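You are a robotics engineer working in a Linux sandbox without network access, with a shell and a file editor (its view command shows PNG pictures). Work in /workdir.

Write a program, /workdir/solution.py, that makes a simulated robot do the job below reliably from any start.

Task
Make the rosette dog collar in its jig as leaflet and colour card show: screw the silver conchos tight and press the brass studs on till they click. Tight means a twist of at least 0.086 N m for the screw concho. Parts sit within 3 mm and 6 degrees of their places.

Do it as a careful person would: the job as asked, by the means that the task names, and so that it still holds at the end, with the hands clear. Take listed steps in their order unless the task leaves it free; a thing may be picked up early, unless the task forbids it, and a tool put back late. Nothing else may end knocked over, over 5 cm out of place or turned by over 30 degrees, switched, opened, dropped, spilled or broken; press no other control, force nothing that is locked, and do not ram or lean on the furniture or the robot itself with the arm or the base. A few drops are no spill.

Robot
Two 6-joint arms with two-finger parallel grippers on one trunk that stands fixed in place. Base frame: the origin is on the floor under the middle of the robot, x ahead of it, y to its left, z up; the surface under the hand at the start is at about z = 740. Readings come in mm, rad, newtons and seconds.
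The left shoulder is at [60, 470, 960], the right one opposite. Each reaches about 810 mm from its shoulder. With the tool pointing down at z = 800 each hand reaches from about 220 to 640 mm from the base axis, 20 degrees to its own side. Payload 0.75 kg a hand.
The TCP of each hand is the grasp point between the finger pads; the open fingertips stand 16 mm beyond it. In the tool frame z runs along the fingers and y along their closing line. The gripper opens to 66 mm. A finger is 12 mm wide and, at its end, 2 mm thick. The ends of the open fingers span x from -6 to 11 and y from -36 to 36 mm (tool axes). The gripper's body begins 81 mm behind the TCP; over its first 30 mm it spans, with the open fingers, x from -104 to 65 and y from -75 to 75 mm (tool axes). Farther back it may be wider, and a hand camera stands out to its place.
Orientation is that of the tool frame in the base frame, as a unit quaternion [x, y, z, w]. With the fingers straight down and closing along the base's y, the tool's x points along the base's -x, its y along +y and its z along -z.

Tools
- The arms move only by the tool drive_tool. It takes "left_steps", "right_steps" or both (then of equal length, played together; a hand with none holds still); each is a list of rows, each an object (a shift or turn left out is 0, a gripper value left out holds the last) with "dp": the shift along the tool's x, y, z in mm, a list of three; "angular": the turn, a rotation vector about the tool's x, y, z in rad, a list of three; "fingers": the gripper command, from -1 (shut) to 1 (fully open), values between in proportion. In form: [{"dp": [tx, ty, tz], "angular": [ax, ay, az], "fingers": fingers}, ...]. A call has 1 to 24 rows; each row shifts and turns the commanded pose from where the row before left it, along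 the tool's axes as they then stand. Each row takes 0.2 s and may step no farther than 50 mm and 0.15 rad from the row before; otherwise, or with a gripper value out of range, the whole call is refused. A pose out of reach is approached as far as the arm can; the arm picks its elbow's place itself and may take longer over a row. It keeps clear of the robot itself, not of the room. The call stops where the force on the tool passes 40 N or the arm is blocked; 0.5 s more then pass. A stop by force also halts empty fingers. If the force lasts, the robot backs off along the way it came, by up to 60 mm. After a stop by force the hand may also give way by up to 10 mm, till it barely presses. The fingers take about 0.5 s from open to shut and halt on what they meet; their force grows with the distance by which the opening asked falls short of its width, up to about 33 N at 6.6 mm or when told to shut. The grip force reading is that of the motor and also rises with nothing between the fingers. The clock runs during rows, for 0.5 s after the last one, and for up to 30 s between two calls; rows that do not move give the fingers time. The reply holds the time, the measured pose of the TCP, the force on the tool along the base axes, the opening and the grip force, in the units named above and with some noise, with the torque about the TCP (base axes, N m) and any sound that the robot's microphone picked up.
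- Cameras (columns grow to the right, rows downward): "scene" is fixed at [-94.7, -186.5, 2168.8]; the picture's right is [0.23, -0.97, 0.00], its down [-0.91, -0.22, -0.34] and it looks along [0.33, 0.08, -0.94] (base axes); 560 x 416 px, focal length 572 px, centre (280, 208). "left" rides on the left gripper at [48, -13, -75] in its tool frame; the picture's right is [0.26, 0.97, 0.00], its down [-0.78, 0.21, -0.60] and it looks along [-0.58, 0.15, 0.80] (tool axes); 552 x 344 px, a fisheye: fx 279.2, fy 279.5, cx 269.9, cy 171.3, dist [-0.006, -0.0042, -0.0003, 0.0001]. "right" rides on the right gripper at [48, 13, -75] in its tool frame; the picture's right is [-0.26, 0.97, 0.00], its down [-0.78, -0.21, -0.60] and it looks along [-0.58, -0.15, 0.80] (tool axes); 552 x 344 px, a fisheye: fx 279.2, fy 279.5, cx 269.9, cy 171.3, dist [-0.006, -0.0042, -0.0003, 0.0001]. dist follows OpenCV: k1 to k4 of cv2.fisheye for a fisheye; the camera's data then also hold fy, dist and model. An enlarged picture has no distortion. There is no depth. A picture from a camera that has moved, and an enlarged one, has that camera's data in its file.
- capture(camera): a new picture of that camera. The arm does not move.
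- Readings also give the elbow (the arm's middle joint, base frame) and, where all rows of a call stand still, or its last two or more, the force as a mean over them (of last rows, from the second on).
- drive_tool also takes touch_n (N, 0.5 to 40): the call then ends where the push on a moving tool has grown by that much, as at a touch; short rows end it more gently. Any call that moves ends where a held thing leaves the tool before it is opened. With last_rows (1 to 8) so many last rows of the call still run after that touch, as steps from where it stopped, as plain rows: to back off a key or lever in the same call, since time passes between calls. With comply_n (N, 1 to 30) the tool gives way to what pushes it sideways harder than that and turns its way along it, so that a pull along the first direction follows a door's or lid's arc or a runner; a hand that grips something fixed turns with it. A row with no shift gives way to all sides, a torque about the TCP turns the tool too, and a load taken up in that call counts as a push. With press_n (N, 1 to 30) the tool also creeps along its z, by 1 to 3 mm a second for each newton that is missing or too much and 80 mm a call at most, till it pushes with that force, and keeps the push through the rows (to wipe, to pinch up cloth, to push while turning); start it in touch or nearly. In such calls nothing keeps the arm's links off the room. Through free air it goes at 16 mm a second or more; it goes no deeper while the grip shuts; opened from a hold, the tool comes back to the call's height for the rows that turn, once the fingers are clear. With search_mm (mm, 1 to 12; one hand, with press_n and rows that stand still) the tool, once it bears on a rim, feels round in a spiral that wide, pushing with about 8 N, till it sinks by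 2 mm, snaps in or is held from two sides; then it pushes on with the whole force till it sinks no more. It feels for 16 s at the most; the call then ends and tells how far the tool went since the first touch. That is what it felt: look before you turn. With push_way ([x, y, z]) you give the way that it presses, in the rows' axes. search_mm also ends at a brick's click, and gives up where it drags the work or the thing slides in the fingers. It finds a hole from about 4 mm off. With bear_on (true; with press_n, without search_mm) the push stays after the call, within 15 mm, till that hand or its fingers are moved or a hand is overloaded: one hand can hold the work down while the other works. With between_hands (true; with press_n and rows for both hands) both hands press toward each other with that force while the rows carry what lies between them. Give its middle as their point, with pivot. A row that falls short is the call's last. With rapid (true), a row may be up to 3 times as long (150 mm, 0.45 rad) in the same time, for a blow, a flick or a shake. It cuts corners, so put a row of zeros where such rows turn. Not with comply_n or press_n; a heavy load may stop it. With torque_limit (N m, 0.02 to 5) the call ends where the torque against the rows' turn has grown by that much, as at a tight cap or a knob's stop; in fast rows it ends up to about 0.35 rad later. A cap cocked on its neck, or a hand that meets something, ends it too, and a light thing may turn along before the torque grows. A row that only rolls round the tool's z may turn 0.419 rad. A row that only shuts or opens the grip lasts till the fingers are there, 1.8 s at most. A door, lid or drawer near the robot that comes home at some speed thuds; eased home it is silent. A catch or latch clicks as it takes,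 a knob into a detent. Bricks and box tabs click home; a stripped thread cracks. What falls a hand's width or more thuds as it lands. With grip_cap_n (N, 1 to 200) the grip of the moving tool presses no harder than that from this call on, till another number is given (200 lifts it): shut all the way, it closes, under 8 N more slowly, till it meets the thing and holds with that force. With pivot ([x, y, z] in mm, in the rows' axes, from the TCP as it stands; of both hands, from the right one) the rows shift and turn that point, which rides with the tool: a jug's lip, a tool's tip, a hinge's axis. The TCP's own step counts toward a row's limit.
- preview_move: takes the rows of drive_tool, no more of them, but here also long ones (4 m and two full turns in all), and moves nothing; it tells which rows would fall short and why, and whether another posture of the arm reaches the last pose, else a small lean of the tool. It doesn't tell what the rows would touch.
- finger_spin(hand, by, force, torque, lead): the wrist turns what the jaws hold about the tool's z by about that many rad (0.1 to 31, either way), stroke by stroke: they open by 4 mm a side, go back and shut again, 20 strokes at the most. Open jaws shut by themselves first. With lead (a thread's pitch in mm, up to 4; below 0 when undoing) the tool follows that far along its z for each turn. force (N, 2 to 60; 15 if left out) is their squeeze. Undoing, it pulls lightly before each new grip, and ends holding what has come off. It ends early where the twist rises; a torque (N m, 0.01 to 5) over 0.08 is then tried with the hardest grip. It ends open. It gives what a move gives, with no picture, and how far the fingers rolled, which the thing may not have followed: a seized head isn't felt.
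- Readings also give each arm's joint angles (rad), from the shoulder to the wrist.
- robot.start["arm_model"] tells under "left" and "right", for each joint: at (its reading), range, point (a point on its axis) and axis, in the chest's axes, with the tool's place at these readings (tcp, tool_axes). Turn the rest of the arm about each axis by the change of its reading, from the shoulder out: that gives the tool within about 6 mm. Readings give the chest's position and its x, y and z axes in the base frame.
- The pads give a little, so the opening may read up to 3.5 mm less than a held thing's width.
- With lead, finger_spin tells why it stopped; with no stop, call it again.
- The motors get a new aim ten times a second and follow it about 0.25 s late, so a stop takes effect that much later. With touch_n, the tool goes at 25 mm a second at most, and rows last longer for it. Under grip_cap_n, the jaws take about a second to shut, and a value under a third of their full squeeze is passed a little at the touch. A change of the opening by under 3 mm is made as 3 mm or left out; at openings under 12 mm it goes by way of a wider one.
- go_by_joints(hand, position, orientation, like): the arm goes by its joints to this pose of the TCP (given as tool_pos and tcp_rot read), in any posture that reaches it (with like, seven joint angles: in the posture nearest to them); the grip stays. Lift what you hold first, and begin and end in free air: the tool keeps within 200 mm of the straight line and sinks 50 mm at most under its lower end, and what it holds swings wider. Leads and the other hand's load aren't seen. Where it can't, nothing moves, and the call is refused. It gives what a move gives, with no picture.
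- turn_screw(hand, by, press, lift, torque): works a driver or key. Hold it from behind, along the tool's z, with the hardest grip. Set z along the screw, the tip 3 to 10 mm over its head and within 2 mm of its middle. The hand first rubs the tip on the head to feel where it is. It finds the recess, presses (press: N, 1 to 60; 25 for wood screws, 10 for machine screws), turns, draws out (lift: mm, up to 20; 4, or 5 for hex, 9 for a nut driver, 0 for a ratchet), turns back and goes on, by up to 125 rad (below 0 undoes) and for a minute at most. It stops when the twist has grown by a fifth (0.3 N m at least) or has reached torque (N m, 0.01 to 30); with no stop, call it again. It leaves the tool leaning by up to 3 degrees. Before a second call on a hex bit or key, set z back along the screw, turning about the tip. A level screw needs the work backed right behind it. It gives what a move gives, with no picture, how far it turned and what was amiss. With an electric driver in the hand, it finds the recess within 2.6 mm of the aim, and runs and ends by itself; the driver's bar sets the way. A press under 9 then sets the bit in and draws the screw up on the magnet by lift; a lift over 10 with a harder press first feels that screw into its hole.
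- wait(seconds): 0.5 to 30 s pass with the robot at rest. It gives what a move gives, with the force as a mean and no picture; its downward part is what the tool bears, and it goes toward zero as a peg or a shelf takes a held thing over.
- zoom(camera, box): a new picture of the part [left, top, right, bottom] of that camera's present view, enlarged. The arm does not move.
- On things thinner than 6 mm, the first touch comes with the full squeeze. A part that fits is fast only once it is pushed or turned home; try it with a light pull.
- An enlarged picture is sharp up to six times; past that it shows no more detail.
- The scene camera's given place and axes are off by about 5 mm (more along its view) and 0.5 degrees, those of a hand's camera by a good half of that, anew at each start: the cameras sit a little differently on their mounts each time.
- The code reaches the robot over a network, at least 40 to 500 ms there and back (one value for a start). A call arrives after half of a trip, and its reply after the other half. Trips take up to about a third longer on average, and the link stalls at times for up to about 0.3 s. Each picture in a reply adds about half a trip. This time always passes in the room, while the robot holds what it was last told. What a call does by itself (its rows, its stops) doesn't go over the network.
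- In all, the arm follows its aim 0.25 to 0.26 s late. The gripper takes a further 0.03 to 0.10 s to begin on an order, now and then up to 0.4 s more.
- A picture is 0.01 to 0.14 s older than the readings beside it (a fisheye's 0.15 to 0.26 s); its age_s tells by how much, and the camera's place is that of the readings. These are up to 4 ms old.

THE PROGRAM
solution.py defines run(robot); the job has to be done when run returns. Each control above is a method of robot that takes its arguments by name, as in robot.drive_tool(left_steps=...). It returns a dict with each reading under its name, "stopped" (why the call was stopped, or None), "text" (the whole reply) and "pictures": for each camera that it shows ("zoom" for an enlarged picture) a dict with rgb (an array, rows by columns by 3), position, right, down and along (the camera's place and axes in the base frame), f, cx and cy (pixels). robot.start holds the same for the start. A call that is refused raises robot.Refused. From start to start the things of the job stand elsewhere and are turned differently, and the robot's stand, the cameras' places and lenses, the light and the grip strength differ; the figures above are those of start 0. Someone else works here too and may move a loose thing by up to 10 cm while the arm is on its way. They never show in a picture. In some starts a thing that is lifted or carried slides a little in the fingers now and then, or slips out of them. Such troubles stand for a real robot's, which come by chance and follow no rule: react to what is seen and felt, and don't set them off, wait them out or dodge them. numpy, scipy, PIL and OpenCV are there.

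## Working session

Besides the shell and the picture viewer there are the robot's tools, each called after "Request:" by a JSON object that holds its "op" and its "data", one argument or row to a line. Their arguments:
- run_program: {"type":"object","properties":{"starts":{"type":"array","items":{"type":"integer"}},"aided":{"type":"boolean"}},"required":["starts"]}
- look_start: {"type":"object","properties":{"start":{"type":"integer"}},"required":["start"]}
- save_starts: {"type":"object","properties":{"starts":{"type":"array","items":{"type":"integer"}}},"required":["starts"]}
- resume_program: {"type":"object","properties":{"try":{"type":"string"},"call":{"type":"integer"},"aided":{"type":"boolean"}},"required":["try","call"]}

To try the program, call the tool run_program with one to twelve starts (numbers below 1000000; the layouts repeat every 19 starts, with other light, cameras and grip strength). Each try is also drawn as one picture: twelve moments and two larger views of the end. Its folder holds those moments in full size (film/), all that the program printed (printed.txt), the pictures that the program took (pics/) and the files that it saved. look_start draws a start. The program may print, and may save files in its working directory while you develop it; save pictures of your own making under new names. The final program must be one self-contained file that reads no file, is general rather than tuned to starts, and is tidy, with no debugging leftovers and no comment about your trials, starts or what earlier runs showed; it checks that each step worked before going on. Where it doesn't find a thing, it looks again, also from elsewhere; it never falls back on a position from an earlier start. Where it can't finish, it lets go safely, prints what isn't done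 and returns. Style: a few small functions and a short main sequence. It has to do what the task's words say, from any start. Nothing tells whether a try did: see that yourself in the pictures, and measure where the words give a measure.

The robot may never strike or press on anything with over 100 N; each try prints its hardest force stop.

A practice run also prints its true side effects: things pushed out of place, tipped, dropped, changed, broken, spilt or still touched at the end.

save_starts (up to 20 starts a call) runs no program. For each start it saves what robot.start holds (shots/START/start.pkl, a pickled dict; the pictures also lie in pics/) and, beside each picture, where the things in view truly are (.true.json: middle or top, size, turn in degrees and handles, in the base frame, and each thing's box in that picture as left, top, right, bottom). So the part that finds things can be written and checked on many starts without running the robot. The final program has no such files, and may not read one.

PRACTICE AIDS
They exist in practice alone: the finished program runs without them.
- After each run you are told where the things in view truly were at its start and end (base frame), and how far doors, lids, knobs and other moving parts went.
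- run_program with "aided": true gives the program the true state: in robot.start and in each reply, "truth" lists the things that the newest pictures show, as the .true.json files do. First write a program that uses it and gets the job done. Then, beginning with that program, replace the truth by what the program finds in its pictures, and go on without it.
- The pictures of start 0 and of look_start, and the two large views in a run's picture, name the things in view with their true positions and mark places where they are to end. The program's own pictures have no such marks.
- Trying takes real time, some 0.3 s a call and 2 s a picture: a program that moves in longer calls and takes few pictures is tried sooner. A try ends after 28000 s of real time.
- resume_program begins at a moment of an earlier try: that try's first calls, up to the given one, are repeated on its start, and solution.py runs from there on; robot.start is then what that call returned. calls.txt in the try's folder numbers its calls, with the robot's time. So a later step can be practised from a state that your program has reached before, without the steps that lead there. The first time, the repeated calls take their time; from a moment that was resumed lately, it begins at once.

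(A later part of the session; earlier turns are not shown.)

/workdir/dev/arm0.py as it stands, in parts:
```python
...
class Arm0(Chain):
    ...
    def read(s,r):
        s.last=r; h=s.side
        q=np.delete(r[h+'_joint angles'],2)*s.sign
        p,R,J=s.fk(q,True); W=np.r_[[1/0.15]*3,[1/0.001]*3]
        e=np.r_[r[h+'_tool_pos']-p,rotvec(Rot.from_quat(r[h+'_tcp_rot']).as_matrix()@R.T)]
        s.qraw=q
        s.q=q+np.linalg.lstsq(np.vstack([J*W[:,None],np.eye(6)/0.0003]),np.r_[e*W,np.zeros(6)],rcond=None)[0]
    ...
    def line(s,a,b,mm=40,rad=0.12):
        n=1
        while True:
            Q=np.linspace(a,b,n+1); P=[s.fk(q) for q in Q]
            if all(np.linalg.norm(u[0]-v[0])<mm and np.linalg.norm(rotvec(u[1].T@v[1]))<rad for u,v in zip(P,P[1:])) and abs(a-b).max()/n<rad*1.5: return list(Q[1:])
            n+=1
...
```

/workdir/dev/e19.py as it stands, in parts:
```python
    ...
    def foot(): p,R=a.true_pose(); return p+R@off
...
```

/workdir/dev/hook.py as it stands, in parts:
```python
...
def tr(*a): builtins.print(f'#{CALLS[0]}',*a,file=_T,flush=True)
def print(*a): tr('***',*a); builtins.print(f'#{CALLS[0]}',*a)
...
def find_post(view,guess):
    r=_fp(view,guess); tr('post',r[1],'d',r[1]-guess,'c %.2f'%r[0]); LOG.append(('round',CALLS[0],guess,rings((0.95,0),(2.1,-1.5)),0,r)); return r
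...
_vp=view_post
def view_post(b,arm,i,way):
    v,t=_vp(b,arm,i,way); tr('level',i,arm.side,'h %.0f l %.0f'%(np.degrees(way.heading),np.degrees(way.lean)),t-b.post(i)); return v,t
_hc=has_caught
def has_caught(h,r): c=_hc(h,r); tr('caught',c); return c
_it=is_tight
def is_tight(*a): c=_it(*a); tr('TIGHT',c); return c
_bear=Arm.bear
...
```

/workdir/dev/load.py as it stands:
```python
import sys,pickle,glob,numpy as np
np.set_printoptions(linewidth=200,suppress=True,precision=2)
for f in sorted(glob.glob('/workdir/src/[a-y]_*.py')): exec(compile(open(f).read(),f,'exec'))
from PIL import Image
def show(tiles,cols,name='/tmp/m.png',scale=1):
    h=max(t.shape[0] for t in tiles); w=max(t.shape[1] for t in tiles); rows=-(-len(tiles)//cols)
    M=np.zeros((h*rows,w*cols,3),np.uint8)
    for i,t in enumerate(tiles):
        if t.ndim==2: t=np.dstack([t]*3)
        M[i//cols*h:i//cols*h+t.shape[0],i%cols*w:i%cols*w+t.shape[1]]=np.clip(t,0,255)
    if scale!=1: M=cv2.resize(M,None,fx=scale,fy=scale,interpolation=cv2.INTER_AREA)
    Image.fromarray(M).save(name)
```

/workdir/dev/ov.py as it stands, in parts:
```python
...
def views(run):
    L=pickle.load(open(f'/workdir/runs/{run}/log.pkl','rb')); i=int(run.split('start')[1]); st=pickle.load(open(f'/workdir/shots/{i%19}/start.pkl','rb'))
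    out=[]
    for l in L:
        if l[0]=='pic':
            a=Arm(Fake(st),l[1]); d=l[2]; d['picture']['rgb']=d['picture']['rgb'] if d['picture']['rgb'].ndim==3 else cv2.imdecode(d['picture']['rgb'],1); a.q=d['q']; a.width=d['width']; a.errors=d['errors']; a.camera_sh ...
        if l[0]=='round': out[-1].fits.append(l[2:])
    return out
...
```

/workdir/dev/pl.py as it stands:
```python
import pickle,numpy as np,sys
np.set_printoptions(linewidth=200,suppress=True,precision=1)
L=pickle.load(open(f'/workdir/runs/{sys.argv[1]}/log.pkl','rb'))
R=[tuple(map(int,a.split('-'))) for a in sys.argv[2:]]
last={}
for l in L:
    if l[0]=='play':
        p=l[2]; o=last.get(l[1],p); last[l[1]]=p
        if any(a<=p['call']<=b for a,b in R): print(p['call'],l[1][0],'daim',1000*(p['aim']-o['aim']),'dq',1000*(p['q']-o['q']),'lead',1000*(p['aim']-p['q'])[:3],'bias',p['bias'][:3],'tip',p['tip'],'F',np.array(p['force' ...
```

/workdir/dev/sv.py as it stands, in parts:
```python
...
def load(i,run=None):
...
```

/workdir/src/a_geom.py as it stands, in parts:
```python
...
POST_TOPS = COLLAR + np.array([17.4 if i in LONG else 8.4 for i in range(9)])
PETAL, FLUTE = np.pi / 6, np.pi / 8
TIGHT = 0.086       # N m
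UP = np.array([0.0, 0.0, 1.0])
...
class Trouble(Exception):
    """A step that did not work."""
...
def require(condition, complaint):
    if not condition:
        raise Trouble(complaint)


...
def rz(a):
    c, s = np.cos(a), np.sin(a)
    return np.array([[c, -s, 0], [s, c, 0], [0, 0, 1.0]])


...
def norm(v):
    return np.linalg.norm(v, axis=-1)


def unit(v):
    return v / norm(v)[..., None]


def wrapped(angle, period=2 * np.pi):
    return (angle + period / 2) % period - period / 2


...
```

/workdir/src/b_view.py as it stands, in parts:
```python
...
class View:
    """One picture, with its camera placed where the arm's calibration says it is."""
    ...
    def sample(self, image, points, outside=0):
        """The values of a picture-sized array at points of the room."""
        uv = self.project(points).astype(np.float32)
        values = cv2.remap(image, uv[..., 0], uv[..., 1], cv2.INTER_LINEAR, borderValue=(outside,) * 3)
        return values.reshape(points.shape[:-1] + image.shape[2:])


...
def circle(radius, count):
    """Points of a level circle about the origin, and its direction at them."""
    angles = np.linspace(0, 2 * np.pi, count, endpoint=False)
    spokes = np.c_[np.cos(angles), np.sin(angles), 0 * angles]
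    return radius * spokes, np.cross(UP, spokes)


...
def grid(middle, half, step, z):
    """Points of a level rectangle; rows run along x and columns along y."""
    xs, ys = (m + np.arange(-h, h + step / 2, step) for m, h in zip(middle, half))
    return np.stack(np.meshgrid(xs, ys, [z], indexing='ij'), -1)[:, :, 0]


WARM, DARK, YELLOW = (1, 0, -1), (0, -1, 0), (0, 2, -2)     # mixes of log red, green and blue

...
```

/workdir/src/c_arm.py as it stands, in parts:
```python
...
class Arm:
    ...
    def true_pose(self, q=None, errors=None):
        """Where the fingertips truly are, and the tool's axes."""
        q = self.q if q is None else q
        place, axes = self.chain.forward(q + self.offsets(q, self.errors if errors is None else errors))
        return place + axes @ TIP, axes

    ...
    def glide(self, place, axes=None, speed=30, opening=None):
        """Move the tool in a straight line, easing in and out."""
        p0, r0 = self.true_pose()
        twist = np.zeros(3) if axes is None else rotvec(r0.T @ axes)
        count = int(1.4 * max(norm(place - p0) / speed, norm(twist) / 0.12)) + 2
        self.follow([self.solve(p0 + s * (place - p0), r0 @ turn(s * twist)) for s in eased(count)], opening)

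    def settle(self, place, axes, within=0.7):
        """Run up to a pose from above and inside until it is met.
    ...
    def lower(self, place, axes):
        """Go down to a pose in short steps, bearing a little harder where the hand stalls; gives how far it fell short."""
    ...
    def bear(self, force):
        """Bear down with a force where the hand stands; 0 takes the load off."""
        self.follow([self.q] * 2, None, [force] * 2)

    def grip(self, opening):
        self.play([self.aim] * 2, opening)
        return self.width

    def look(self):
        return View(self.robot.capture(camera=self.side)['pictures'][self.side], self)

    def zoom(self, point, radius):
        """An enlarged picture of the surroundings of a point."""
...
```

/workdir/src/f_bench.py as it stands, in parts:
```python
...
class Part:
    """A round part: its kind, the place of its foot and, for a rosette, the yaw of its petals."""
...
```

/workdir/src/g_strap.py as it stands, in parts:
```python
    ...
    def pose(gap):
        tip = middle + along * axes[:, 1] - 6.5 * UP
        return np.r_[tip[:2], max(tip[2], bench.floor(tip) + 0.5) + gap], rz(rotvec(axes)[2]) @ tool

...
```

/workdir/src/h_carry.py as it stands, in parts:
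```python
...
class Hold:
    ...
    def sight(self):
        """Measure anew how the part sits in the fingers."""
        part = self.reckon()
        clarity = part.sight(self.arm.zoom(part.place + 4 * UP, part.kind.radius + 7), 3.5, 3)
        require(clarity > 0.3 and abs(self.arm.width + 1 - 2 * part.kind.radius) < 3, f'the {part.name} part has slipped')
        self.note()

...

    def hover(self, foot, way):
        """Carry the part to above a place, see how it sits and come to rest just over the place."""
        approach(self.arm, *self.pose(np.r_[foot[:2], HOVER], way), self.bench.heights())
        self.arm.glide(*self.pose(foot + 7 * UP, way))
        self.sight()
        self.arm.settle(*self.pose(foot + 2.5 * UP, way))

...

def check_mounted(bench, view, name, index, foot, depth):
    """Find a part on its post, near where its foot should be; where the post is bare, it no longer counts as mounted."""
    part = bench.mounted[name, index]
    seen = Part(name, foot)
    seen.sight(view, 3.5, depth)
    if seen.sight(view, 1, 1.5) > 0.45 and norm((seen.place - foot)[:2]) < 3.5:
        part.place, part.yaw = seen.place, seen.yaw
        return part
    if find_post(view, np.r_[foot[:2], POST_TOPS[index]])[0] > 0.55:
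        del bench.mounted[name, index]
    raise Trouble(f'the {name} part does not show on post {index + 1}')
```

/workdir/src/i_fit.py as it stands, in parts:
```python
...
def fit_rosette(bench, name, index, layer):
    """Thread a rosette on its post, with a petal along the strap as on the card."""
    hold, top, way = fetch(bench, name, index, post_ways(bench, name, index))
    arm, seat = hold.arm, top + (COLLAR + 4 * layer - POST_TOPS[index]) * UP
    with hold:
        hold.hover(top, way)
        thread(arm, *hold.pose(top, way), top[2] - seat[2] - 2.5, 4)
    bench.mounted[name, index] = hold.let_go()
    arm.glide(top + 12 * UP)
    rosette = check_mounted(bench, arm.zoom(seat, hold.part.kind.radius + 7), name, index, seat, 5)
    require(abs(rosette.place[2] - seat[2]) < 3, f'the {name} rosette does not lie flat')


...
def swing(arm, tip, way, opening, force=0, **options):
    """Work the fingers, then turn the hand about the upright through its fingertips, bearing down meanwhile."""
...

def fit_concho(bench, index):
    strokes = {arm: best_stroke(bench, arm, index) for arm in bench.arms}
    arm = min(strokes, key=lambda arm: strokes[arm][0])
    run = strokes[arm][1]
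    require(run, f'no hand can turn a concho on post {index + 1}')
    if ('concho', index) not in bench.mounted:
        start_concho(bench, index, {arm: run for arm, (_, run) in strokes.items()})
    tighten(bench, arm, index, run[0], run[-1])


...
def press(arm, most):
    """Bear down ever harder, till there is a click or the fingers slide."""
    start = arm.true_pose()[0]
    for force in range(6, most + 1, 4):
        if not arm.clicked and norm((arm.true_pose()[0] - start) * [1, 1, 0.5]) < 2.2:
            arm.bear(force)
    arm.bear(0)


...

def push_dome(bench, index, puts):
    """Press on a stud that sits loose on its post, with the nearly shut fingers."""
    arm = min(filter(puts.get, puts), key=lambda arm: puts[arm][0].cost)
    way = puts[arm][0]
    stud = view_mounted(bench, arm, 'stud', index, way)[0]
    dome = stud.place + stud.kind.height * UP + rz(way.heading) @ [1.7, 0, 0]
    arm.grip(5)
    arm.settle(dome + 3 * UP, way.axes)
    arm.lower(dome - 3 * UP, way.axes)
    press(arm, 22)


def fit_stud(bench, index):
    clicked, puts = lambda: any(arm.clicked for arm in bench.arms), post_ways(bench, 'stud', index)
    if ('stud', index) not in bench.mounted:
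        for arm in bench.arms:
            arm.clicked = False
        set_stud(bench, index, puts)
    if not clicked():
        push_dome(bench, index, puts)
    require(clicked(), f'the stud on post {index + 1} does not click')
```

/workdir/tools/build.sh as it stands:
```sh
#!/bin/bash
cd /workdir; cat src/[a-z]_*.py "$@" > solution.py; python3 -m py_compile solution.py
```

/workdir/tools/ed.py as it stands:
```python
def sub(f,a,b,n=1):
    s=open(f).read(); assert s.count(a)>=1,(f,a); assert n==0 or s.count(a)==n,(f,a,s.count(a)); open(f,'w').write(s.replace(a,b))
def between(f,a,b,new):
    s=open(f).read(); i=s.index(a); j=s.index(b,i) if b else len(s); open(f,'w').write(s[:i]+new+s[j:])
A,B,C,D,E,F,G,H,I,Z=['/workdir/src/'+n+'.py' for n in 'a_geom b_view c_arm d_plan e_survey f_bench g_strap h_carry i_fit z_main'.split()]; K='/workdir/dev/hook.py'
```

```bash
cd /workdir; cat > /tmp/e.py <<'E'
exec(open('/workdir/tools/ed.py').read())
sub(H,"def hover(self, foot, way):","def hover(self, foot, way, gap=2.5):")
sub(H,"self.arm.glide(*self.pose(foot + 7 * UP, way))","self.arm.glide(*self.pose(foot + (gap + 4.5) * UP, way))")
sub(H,"self.pose(foot + 2.5 * UP, way))","self.pose(foot + gap * UP, way))")
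sub(I,"        hold.hover(top, way)\n        for radius, step","        hold.hover(top, way, 5.5)\n        for radius, step")
between(H,"def check_mounted(",None,'''def check_mounted(bench, view, name, index, foot, reach, depth):
    """Find a part on its post, near where its foot should be; where the post is bare, it no longer counts as mounted."""
    part = bench.mounted[name, index]
    seen = Part(name, foot)
    seen.sight(view, reach, depth)
    if seen.sight(view, 1, 1.5) > 0.45 and norm((seen.place - foot)[:2]) < reach:
        part.place, part.yaw = seen.place, seen.yaw
        return part
    if find_post(view, np.r_[foot[:2], POST_TOPS[index]])[0] > 0.55:
        del bench.mounted[name, index]
    raise Trouble(f'the {name} part does not show on post {index + 1}')


def view_mounted(bench, arm, name, index, way):
    """A part on its post as seen from straight above, and the post's top."""
    view, top = view_post(bench, arm, index, way)
    return check_mounted(bench, view, name, index, top - 2.5 * UP, 7, 4), top
''')
sub(I,"name, index, seat, 5)","name, index, seat, 3.5, 5)")
between(I,"def is_tight(","def fit_concho",'''def stroke(arm, tip, way):
    """Grip a concho and turn it on; tells whether the stroke ended early because the twist passed what is asked for."""
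    try:
        swing(arm, tip, way, 0, 4, torque_limit=1.05 * TIGHT)
    except Stop as stop:
        require('torque grew' in str(stop), stop)
        arm.bear(0)
        return True
    return False


def tighten(bench, arm, index, first, last):
    """Screw a concho down stroke by stroke, till it is felt to be tight and is seen to stand still under that twist."""
    end = view_mounted(bench, arm, 'concho', index, last)[0].place
    concho, top = view_mounted(bench, arm, 'concho', index, first)
    shift = end - concho.place      # the two postures have the concho at slightly different places
    tip, stuck = concho.place + 3 * UP, 0
    arm.grip(30)
    for _ in range(int(16 * 2 * np.pi / (first.heading - last.heading))):
        tip[2], yaw = min(tip[2], concho.place[2] + 3.3), concho.yaw
        if norm(arm.true_pose()[0] - tip) > 1.8:
            arm.settle(tip, first.axes, 1.0)
        felt = stroke(arm, np.r_[tip[:2], arm.true_pose()[0][2]] + shift, last)
        swing(arm, tip + 6 * felt * UP, first, 30)
        check_mounted(bench, arm.zoom(concho.place + 8 * UP, 20), 'concho', index, concho.place, 4, 3)
        still = abs(wrapped(concho.yaw - yaw, FLUTE)) < FLUTE / 5
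        if felt and still and stuck and concho.place[2] < top[2] - 2.5:
            return
        stuck = stuck + 1 if felt or still else 0
        if stuck > 7:
            break
    raise Trouble(f'the concho on post {index + 1} does not get tight')


''')
sub(I,"norm((arm.true_pose()[0] - start) * [1, 1, 0.5]) < 2.2","norm(arm.true_pose()[0] - start) < 2")
between(I,"def push_dome(","def fit_stud",'''def push_dome(bench, index, puts):
    """Press on a stud that sits loose on its post, with the nearly shut fingers just past the top of its dome."""
    arm = min(filter(puts.get, puts), key=lambda arm: puts[arm][0].cost)
    way = puts[arm][0]
    stud = view_mounted(bench, arm, 'stud', index, way)[0]
    aim = spot = stud.place + stud.kind.height * UP + rz(way.heading) @ [1.5, 0, 0]
    arm.grip(5)
    for _ in range(4):
        arm.settle(aim + 3 * UP, way.axes)
        arm.lower(aim - 3 * UP, way.axes)
        miss = (arm.true_pose()[0] - spot) * [1, 1, 0]
        if norm(miss) < 1.1:
            break
        aim = aim - 0.6 * miss
    press(arm, 22)


''')
sub(K,'''_it=is_tight
def is_tight(*a): c=_it(*a); tr('TIGHT',c); return c''','''_it=stroke
def stroke(*a):
    c=_it(*a)
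    if c: tr('FELT')
    return c''')
sub(K,"    v,t=_vp(b,arm,i,way);","    v,t=_vp(b,arm,i,way); tag=TAG[0]; TAG[0]='rails%d'%i; arm.look(); TAG[0]=tag;")
sub(B,"WARM, DARK, YELLOW = (1, 0, -1), (0, -1, 0), (0, 2, -2)","WARM, DARK = (1, 0, -1), (0, -1, 0)")
E
python3 /tmp/e.py; python3 tools/lint.py | grep -v "unused local"; tools/build.sh dev/hook.py; grep -v "head pan" runs/044_start31/trace.txt | sed -n '/===== large purple/,/===== small/p' | cut -c1-130; python3 dev/ov.py 044_start31 171,185,186,187,188,226 400
```

```text
unused globals {'fit_concho', 'fit_rosette', 'fit_stud'}
lines 1505 long 3
#164 ===== large purple rosette t 445 cpu 55
#167 sight purple fish [510.19 399.92 760.01] d [-0.76 -1.48 11.01] yaw 0.0 c 0.90
#171 level 6 left h -36 l 42 [ 5.92 -0.68 -4.13]
#171 post [590.37 -19.27 769.27] d [-1.   0.8  0. ] c 0.59
#174 sight purple fish [507.72 398.84 759.72] d [-1.31 -0.64 10.72] yaw 0.0 c 0.90
#177 sight purple zoom [507.91 398.79 759.72] d [ 0.19 -0.05  0.  ] yaw 0.0 c 0.96
#178 settle left 1 calls [ 0.16 -0.14 -0.1 ] 0.1 deg q2 1.80
#179 lower by 2.9 in 1 [ 0.72 -0.18 -0.58]
#186 sight purple zoom [591.48 -19.71 775.56] d [-0.18 -0.72 -0.08] yaw -90.0 c 0.85
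#189 settle left 3 calls [ 0.26 -0.42  0.56] 0.2 deg q2 0.73
#193 lower by 14.0 in 4 [ 1.5  -0.62 11.34]
#194 RUB 1.2 [ 1.27 -0.34  0.72]
#197 lower by 11.6 in 3 [ 1.6  -0.53 11.16]
#198 RUB 2.2 [ 0.87 -1.34 -0.65]
#201 lower by 10.3 in 3 [ 0.95 -1.34  9.8 ]
#201 thread end [ 0.95 -1.34 -1.1 ]
#203 LAY DOWN purple [395.45 -10.   740.  ]
#213 lower by 10.0 in 6 [ 0.63 -1.03  2.66]
#215 *** large purple rosette: the part does not find its post
#223 sight purple fish [393.6  -13.6  737.07] d [ -1.16   0.44 -11.93] yaw 20.0 c 0.87
#226 level 6 right h 54 l 35 [-1.28 -0.02 -2.4 ]
#226 post [584.97 -20.51 771.  ] d [ 0.8 -1.1  0. ] c 0.77
#228 sight purple fish [393.3  -13.24 737.04] d [ -1.21   0.59 -11.96] yaw 20.0 c 0.87
#231 sight purple zoom [394.6  -13.64 738.1 ] d [ 1.3  -0.4   1.06] yaw 17.7 c 0.95
#233 settle right 2 calls [-0.78 -0.32 -0.2 ] 0.2 deg q2 1.40
#237 lower by 2.8 in 4 [0.42 0.84 1.36]
#243 sight purple zoom [586.42 -21.48 778.84] d [ 0.81 -0.58 -0.56] yaw -33.2 c 0.85
#245 settle right 2 calls [-0.47  0.57  0.6 ] 0.2 deg q2 0.87
#249 lower by 14.0 in 4 [-0.74 -0.79 -2.27]
#249 thread end [ -0.74  -0.79 -13.17]
#253 sight purple zoom [584.39 -21.29 758.56] d [-0.58 -0.78  0.95] yaw 0.0 c 0.83
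#253 sight purple zoom [584.42 -21.35 758.62] d [ 0.03 -0.05  0.07] yaw -2.3 c 0.92
#253 ===== small yellow rosette t 656 cpu 66
3
```

View /tmp/m.png

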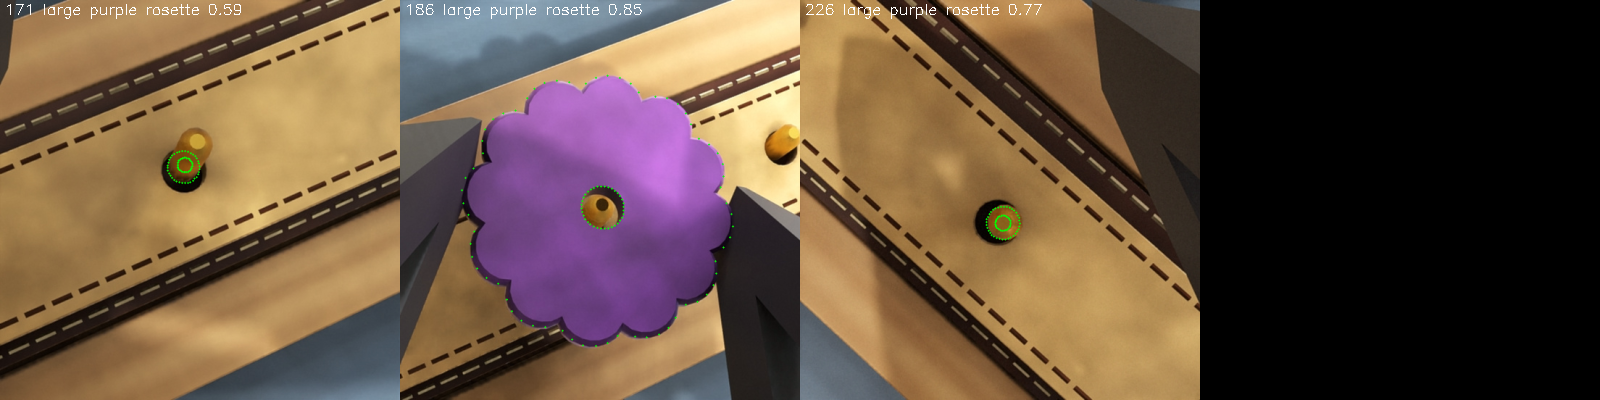

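```bash
cd /workdir; python3 dev/pl.py 044_start31 187-201 | cut -c1-230
```

```text
187 l daim [ 6.5  6.7  2.  -2.3 -2.7  3.7] dq [  2.   -7.7  33.5   4.2 -30.    1.8] lead [  0.3   8.6 -12.9] bias [-2.7  2.3 -9.7] tip [590.4 -16.7 769.3] F [-16.  14.   5.] w 36.4
188 l daim [-0.2  1.3 -2.9 -0.4  1.6 -0.2] dq [-0.6  5.1 -8.4  0.3  5.9 -2.4] lead [ 0.6  4.8 -7.5] bias [-2.6  2.  -9.7] tip [590.5 -17.1 768.4] F [-14.  15.   5.] w 36.4
189 l daim [-0.2  0.3 -1.2 -0.3  0.6 -0.2] dq [-1.8  1.7 -9.2  0.1  3.7 -2.2] lead [2.3 3.4 0.6] bias [-2.6  1.8 -9.5] tip [590.8 -19.  770.5] F [-16.  16.   4.] w 36.4
190 l daim [-2.6  4.7 12.3  3.1 -9.6 -6.8] dq [  0.6   4.    3.2   9.3 -11.5 -11.5] lead [-1.   4.1  9.7] bias [-2.7  1.9 -9.5] tip [591.7 -18.5 768.1] F [-5.  6.  4.] w 36.4
191 l daim [ -0.    5.  -14.7  -0.7   2.6   3.7] dq [-0.2  3.6 -9.1  0.5  9.2  0.3] lead [-0.8  5.5  4.1] bias [-2.7  1.9 -9.5] tip [592.  -18.5 768.1] F [-6.  6.  5.] w 36.4
192 l daim [-0.   3.6 15.2 -0.5 -3.7 -0. ] dq [  1.   -3.5  11.3  -3.5 -15.6   4.4] lead [-1.8 12.6  8. ] bias [-2.7  1.9 -9.5] tip [592.  -18.8 767.9] F [10. -9.  6.] w 36.4
193 l daim [ -0.    3.9 -11.2  -0.4   8.1  -0.1] dq [-0.4  1.7 -3.8  0.2  2.2 -0.7] lead [-1.3 14.8  0.6] bias [-2.7  1.9 -9.5] tip [592.1 -19.2 767.9] F [-5.  5.  7.] w 36.4
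194 l daim [ 2.5 -2.  16.2  1.   2.  -5.9] dq [ -1.    4.  -14.2   0.1  20.6   0.5] lead [ 2.2  8.8 31.1] bias [-2.7  1.9 -9.5] tip [591.8 -18.9 768.2] F [-12.  12.   9.] w 36.4
195 l daim [ -2.5 -29.   -7.   -0.2 -12.1   6.1] dq [  0.4   1.9  -2.6 -12.5  -3.   12.4] lead [ -0.7 -22.2  26.7] bias [-2.7  1.9 -9.5] tip [591.6 -20.2 768.1] F [-2.  0.  0.] w 36.4
196 l daim [ -0.  -19.4   2.    3.6   2.2  -5.3] dq [-0.1 -1.6  4.8 -1.2 -4.3 -1. ] lead [ -0.6 -40.   23.9] bias [-2.7  1.9 -9.5] tip [591.1 -20.3 767.8] F [ 14. -15.  -5.] w 36.4
197 l daim [-0.  50.5  1.9 -0.3  1.9 -0.2] dq [ 1.2 -0.5  2.   7.7 -1.8 -6.8] lead [-1.7 11.1 23.8] bias [-2.7  1.9 -9.5] tip [592.2 -19.1 767.7] F [-7.  5. 10.] w 36.4
198 l daim [-2.6  1.6 -6.8 -9.5 19.4  4.5] dq [-1.8  4.1 -6.9  0.   6.1 -2.2] lead [-2.5  8.6 23.9] bias [-2.7  1.9 -9.5] tip [591.4 -19.9 766.8] F [-3.  3.  5.] w 36.4
199 l daim [  2.6 -53.1   2.   11.  -25.3  -2.4] dq [-1.1  1.5 -0.6  7.1 -2.7 -2.5] lead [  1.2 -46.   26.5] bias [-2.7  1.9 -9.5] tip [591.6 -20.3 766.5] F [ 12. -12.  -6.] w 36.4
200 l daim [ 2.7  4.2  1.9 -4.3  1.9  2.4] dq [  1.3  -3.5  10.   -6.8 -10.4   2.7] lead [  2.6 -38.3  18.4] bias [-2.7  1.9 -9.5] tip [591.2 -20.2 766.2] F [ 17. -19.  -6.] w 36.4
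201 l daim [-2.7 50.7  1.8  3.7  7.8 -2.8] dq [ 0.7 -3.   7.6  2.  -8.7 -1.8] lead [-0.8 15.5 12.6] bias [-2.7  1.9 -9.5] tip [591.5 -19.9 766.4] F [-3.  4.  7.] w 36.4
```

```bash
cd /workdir; cat > dev/t42.py <<'E'
__name__='x'; exec(open('/workdir/dev/ov.py').read())
import os
if not os.path.exists('/tmp/posts.pkl'):
    S=[]
    for run in sorted(os.path.basename(p) for p in glob.glob('/workdir/runs/04[34]_*')+glob.glob('/workdir/runs/037_*')):
        for v in views(run):
            for f in v.fits:
                if len(f[1][0])==144 and f[1][0][0,0]<1 and f[3][0]>0.42:
                    d=v.eye-f[0]; ob=np.degrees(np.arctan2(norm(d[:2]),d[2]))
                    v.picture={k:x for k,x in v.picture.items() if k!='rgb'}; S.append((run,v.call,v.tag,ob,f[0],f[3],dict(picture=v.picture,rgb=cv2.imencode('.png',v.rgb)[1],eye=v.eye,axes=v.axes,tip=v.tip,tool=v.tool,width=v.width,fisheye=False)))
    pickle.dump(S,open('/tmp/posts.pkl','wb'))
S=pickle.load(open('/tmp/posts.pkl','rb'))
def mk(d): v=View.__new__(View); vars(v).update(d); v.rgb=cv2.imdecode(d['rgb'],1); return v
print(len(S),np.histogram([s[3] for s in S],[0,2,4,6,8,12,20]))
E
python3 dev/t42.py; cat > dev/t43.py <<'E'
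exec(open('/workdir/dev/t42.py').read())
tiles=[]
for run,call,tag,ob,g,(c,p),d in sorted(S,key=lambda s:-s[3])[:40]:
    v=mk(d); im=v.sample(v.rgb,grid(p[:2],(6,6),0.06,p[2]-1.5)).copy(); cv2.circle(im,(100,100),35,(0,255,0),1); e=unit((v.eye-p)[:2])
    cv2.line(im,(int(100+80*e[1]),int(100+80*e[0])),(int(100+99*e[1]),int(100+99*e[0])),(255,255,255),1)
    cv2.putText(im,f'{run[1:3]}_{run[9:]} {call} {ob:.0f} {c:.2f}',(2,12),0,.45,(255,255,255),1); tiles.append(im)
show(tiles,8)
E
python3 dev/t43.py
```

```text
139 (array([117,  11,   2,   5,   2,   2]), array([ 0,  2,  4,  6,  8, 12, 20]))
139 (array([117,  11,   2,   5,   2,   2]), array([ 0,  2,  4,  6,  8, 12, 20]))
```

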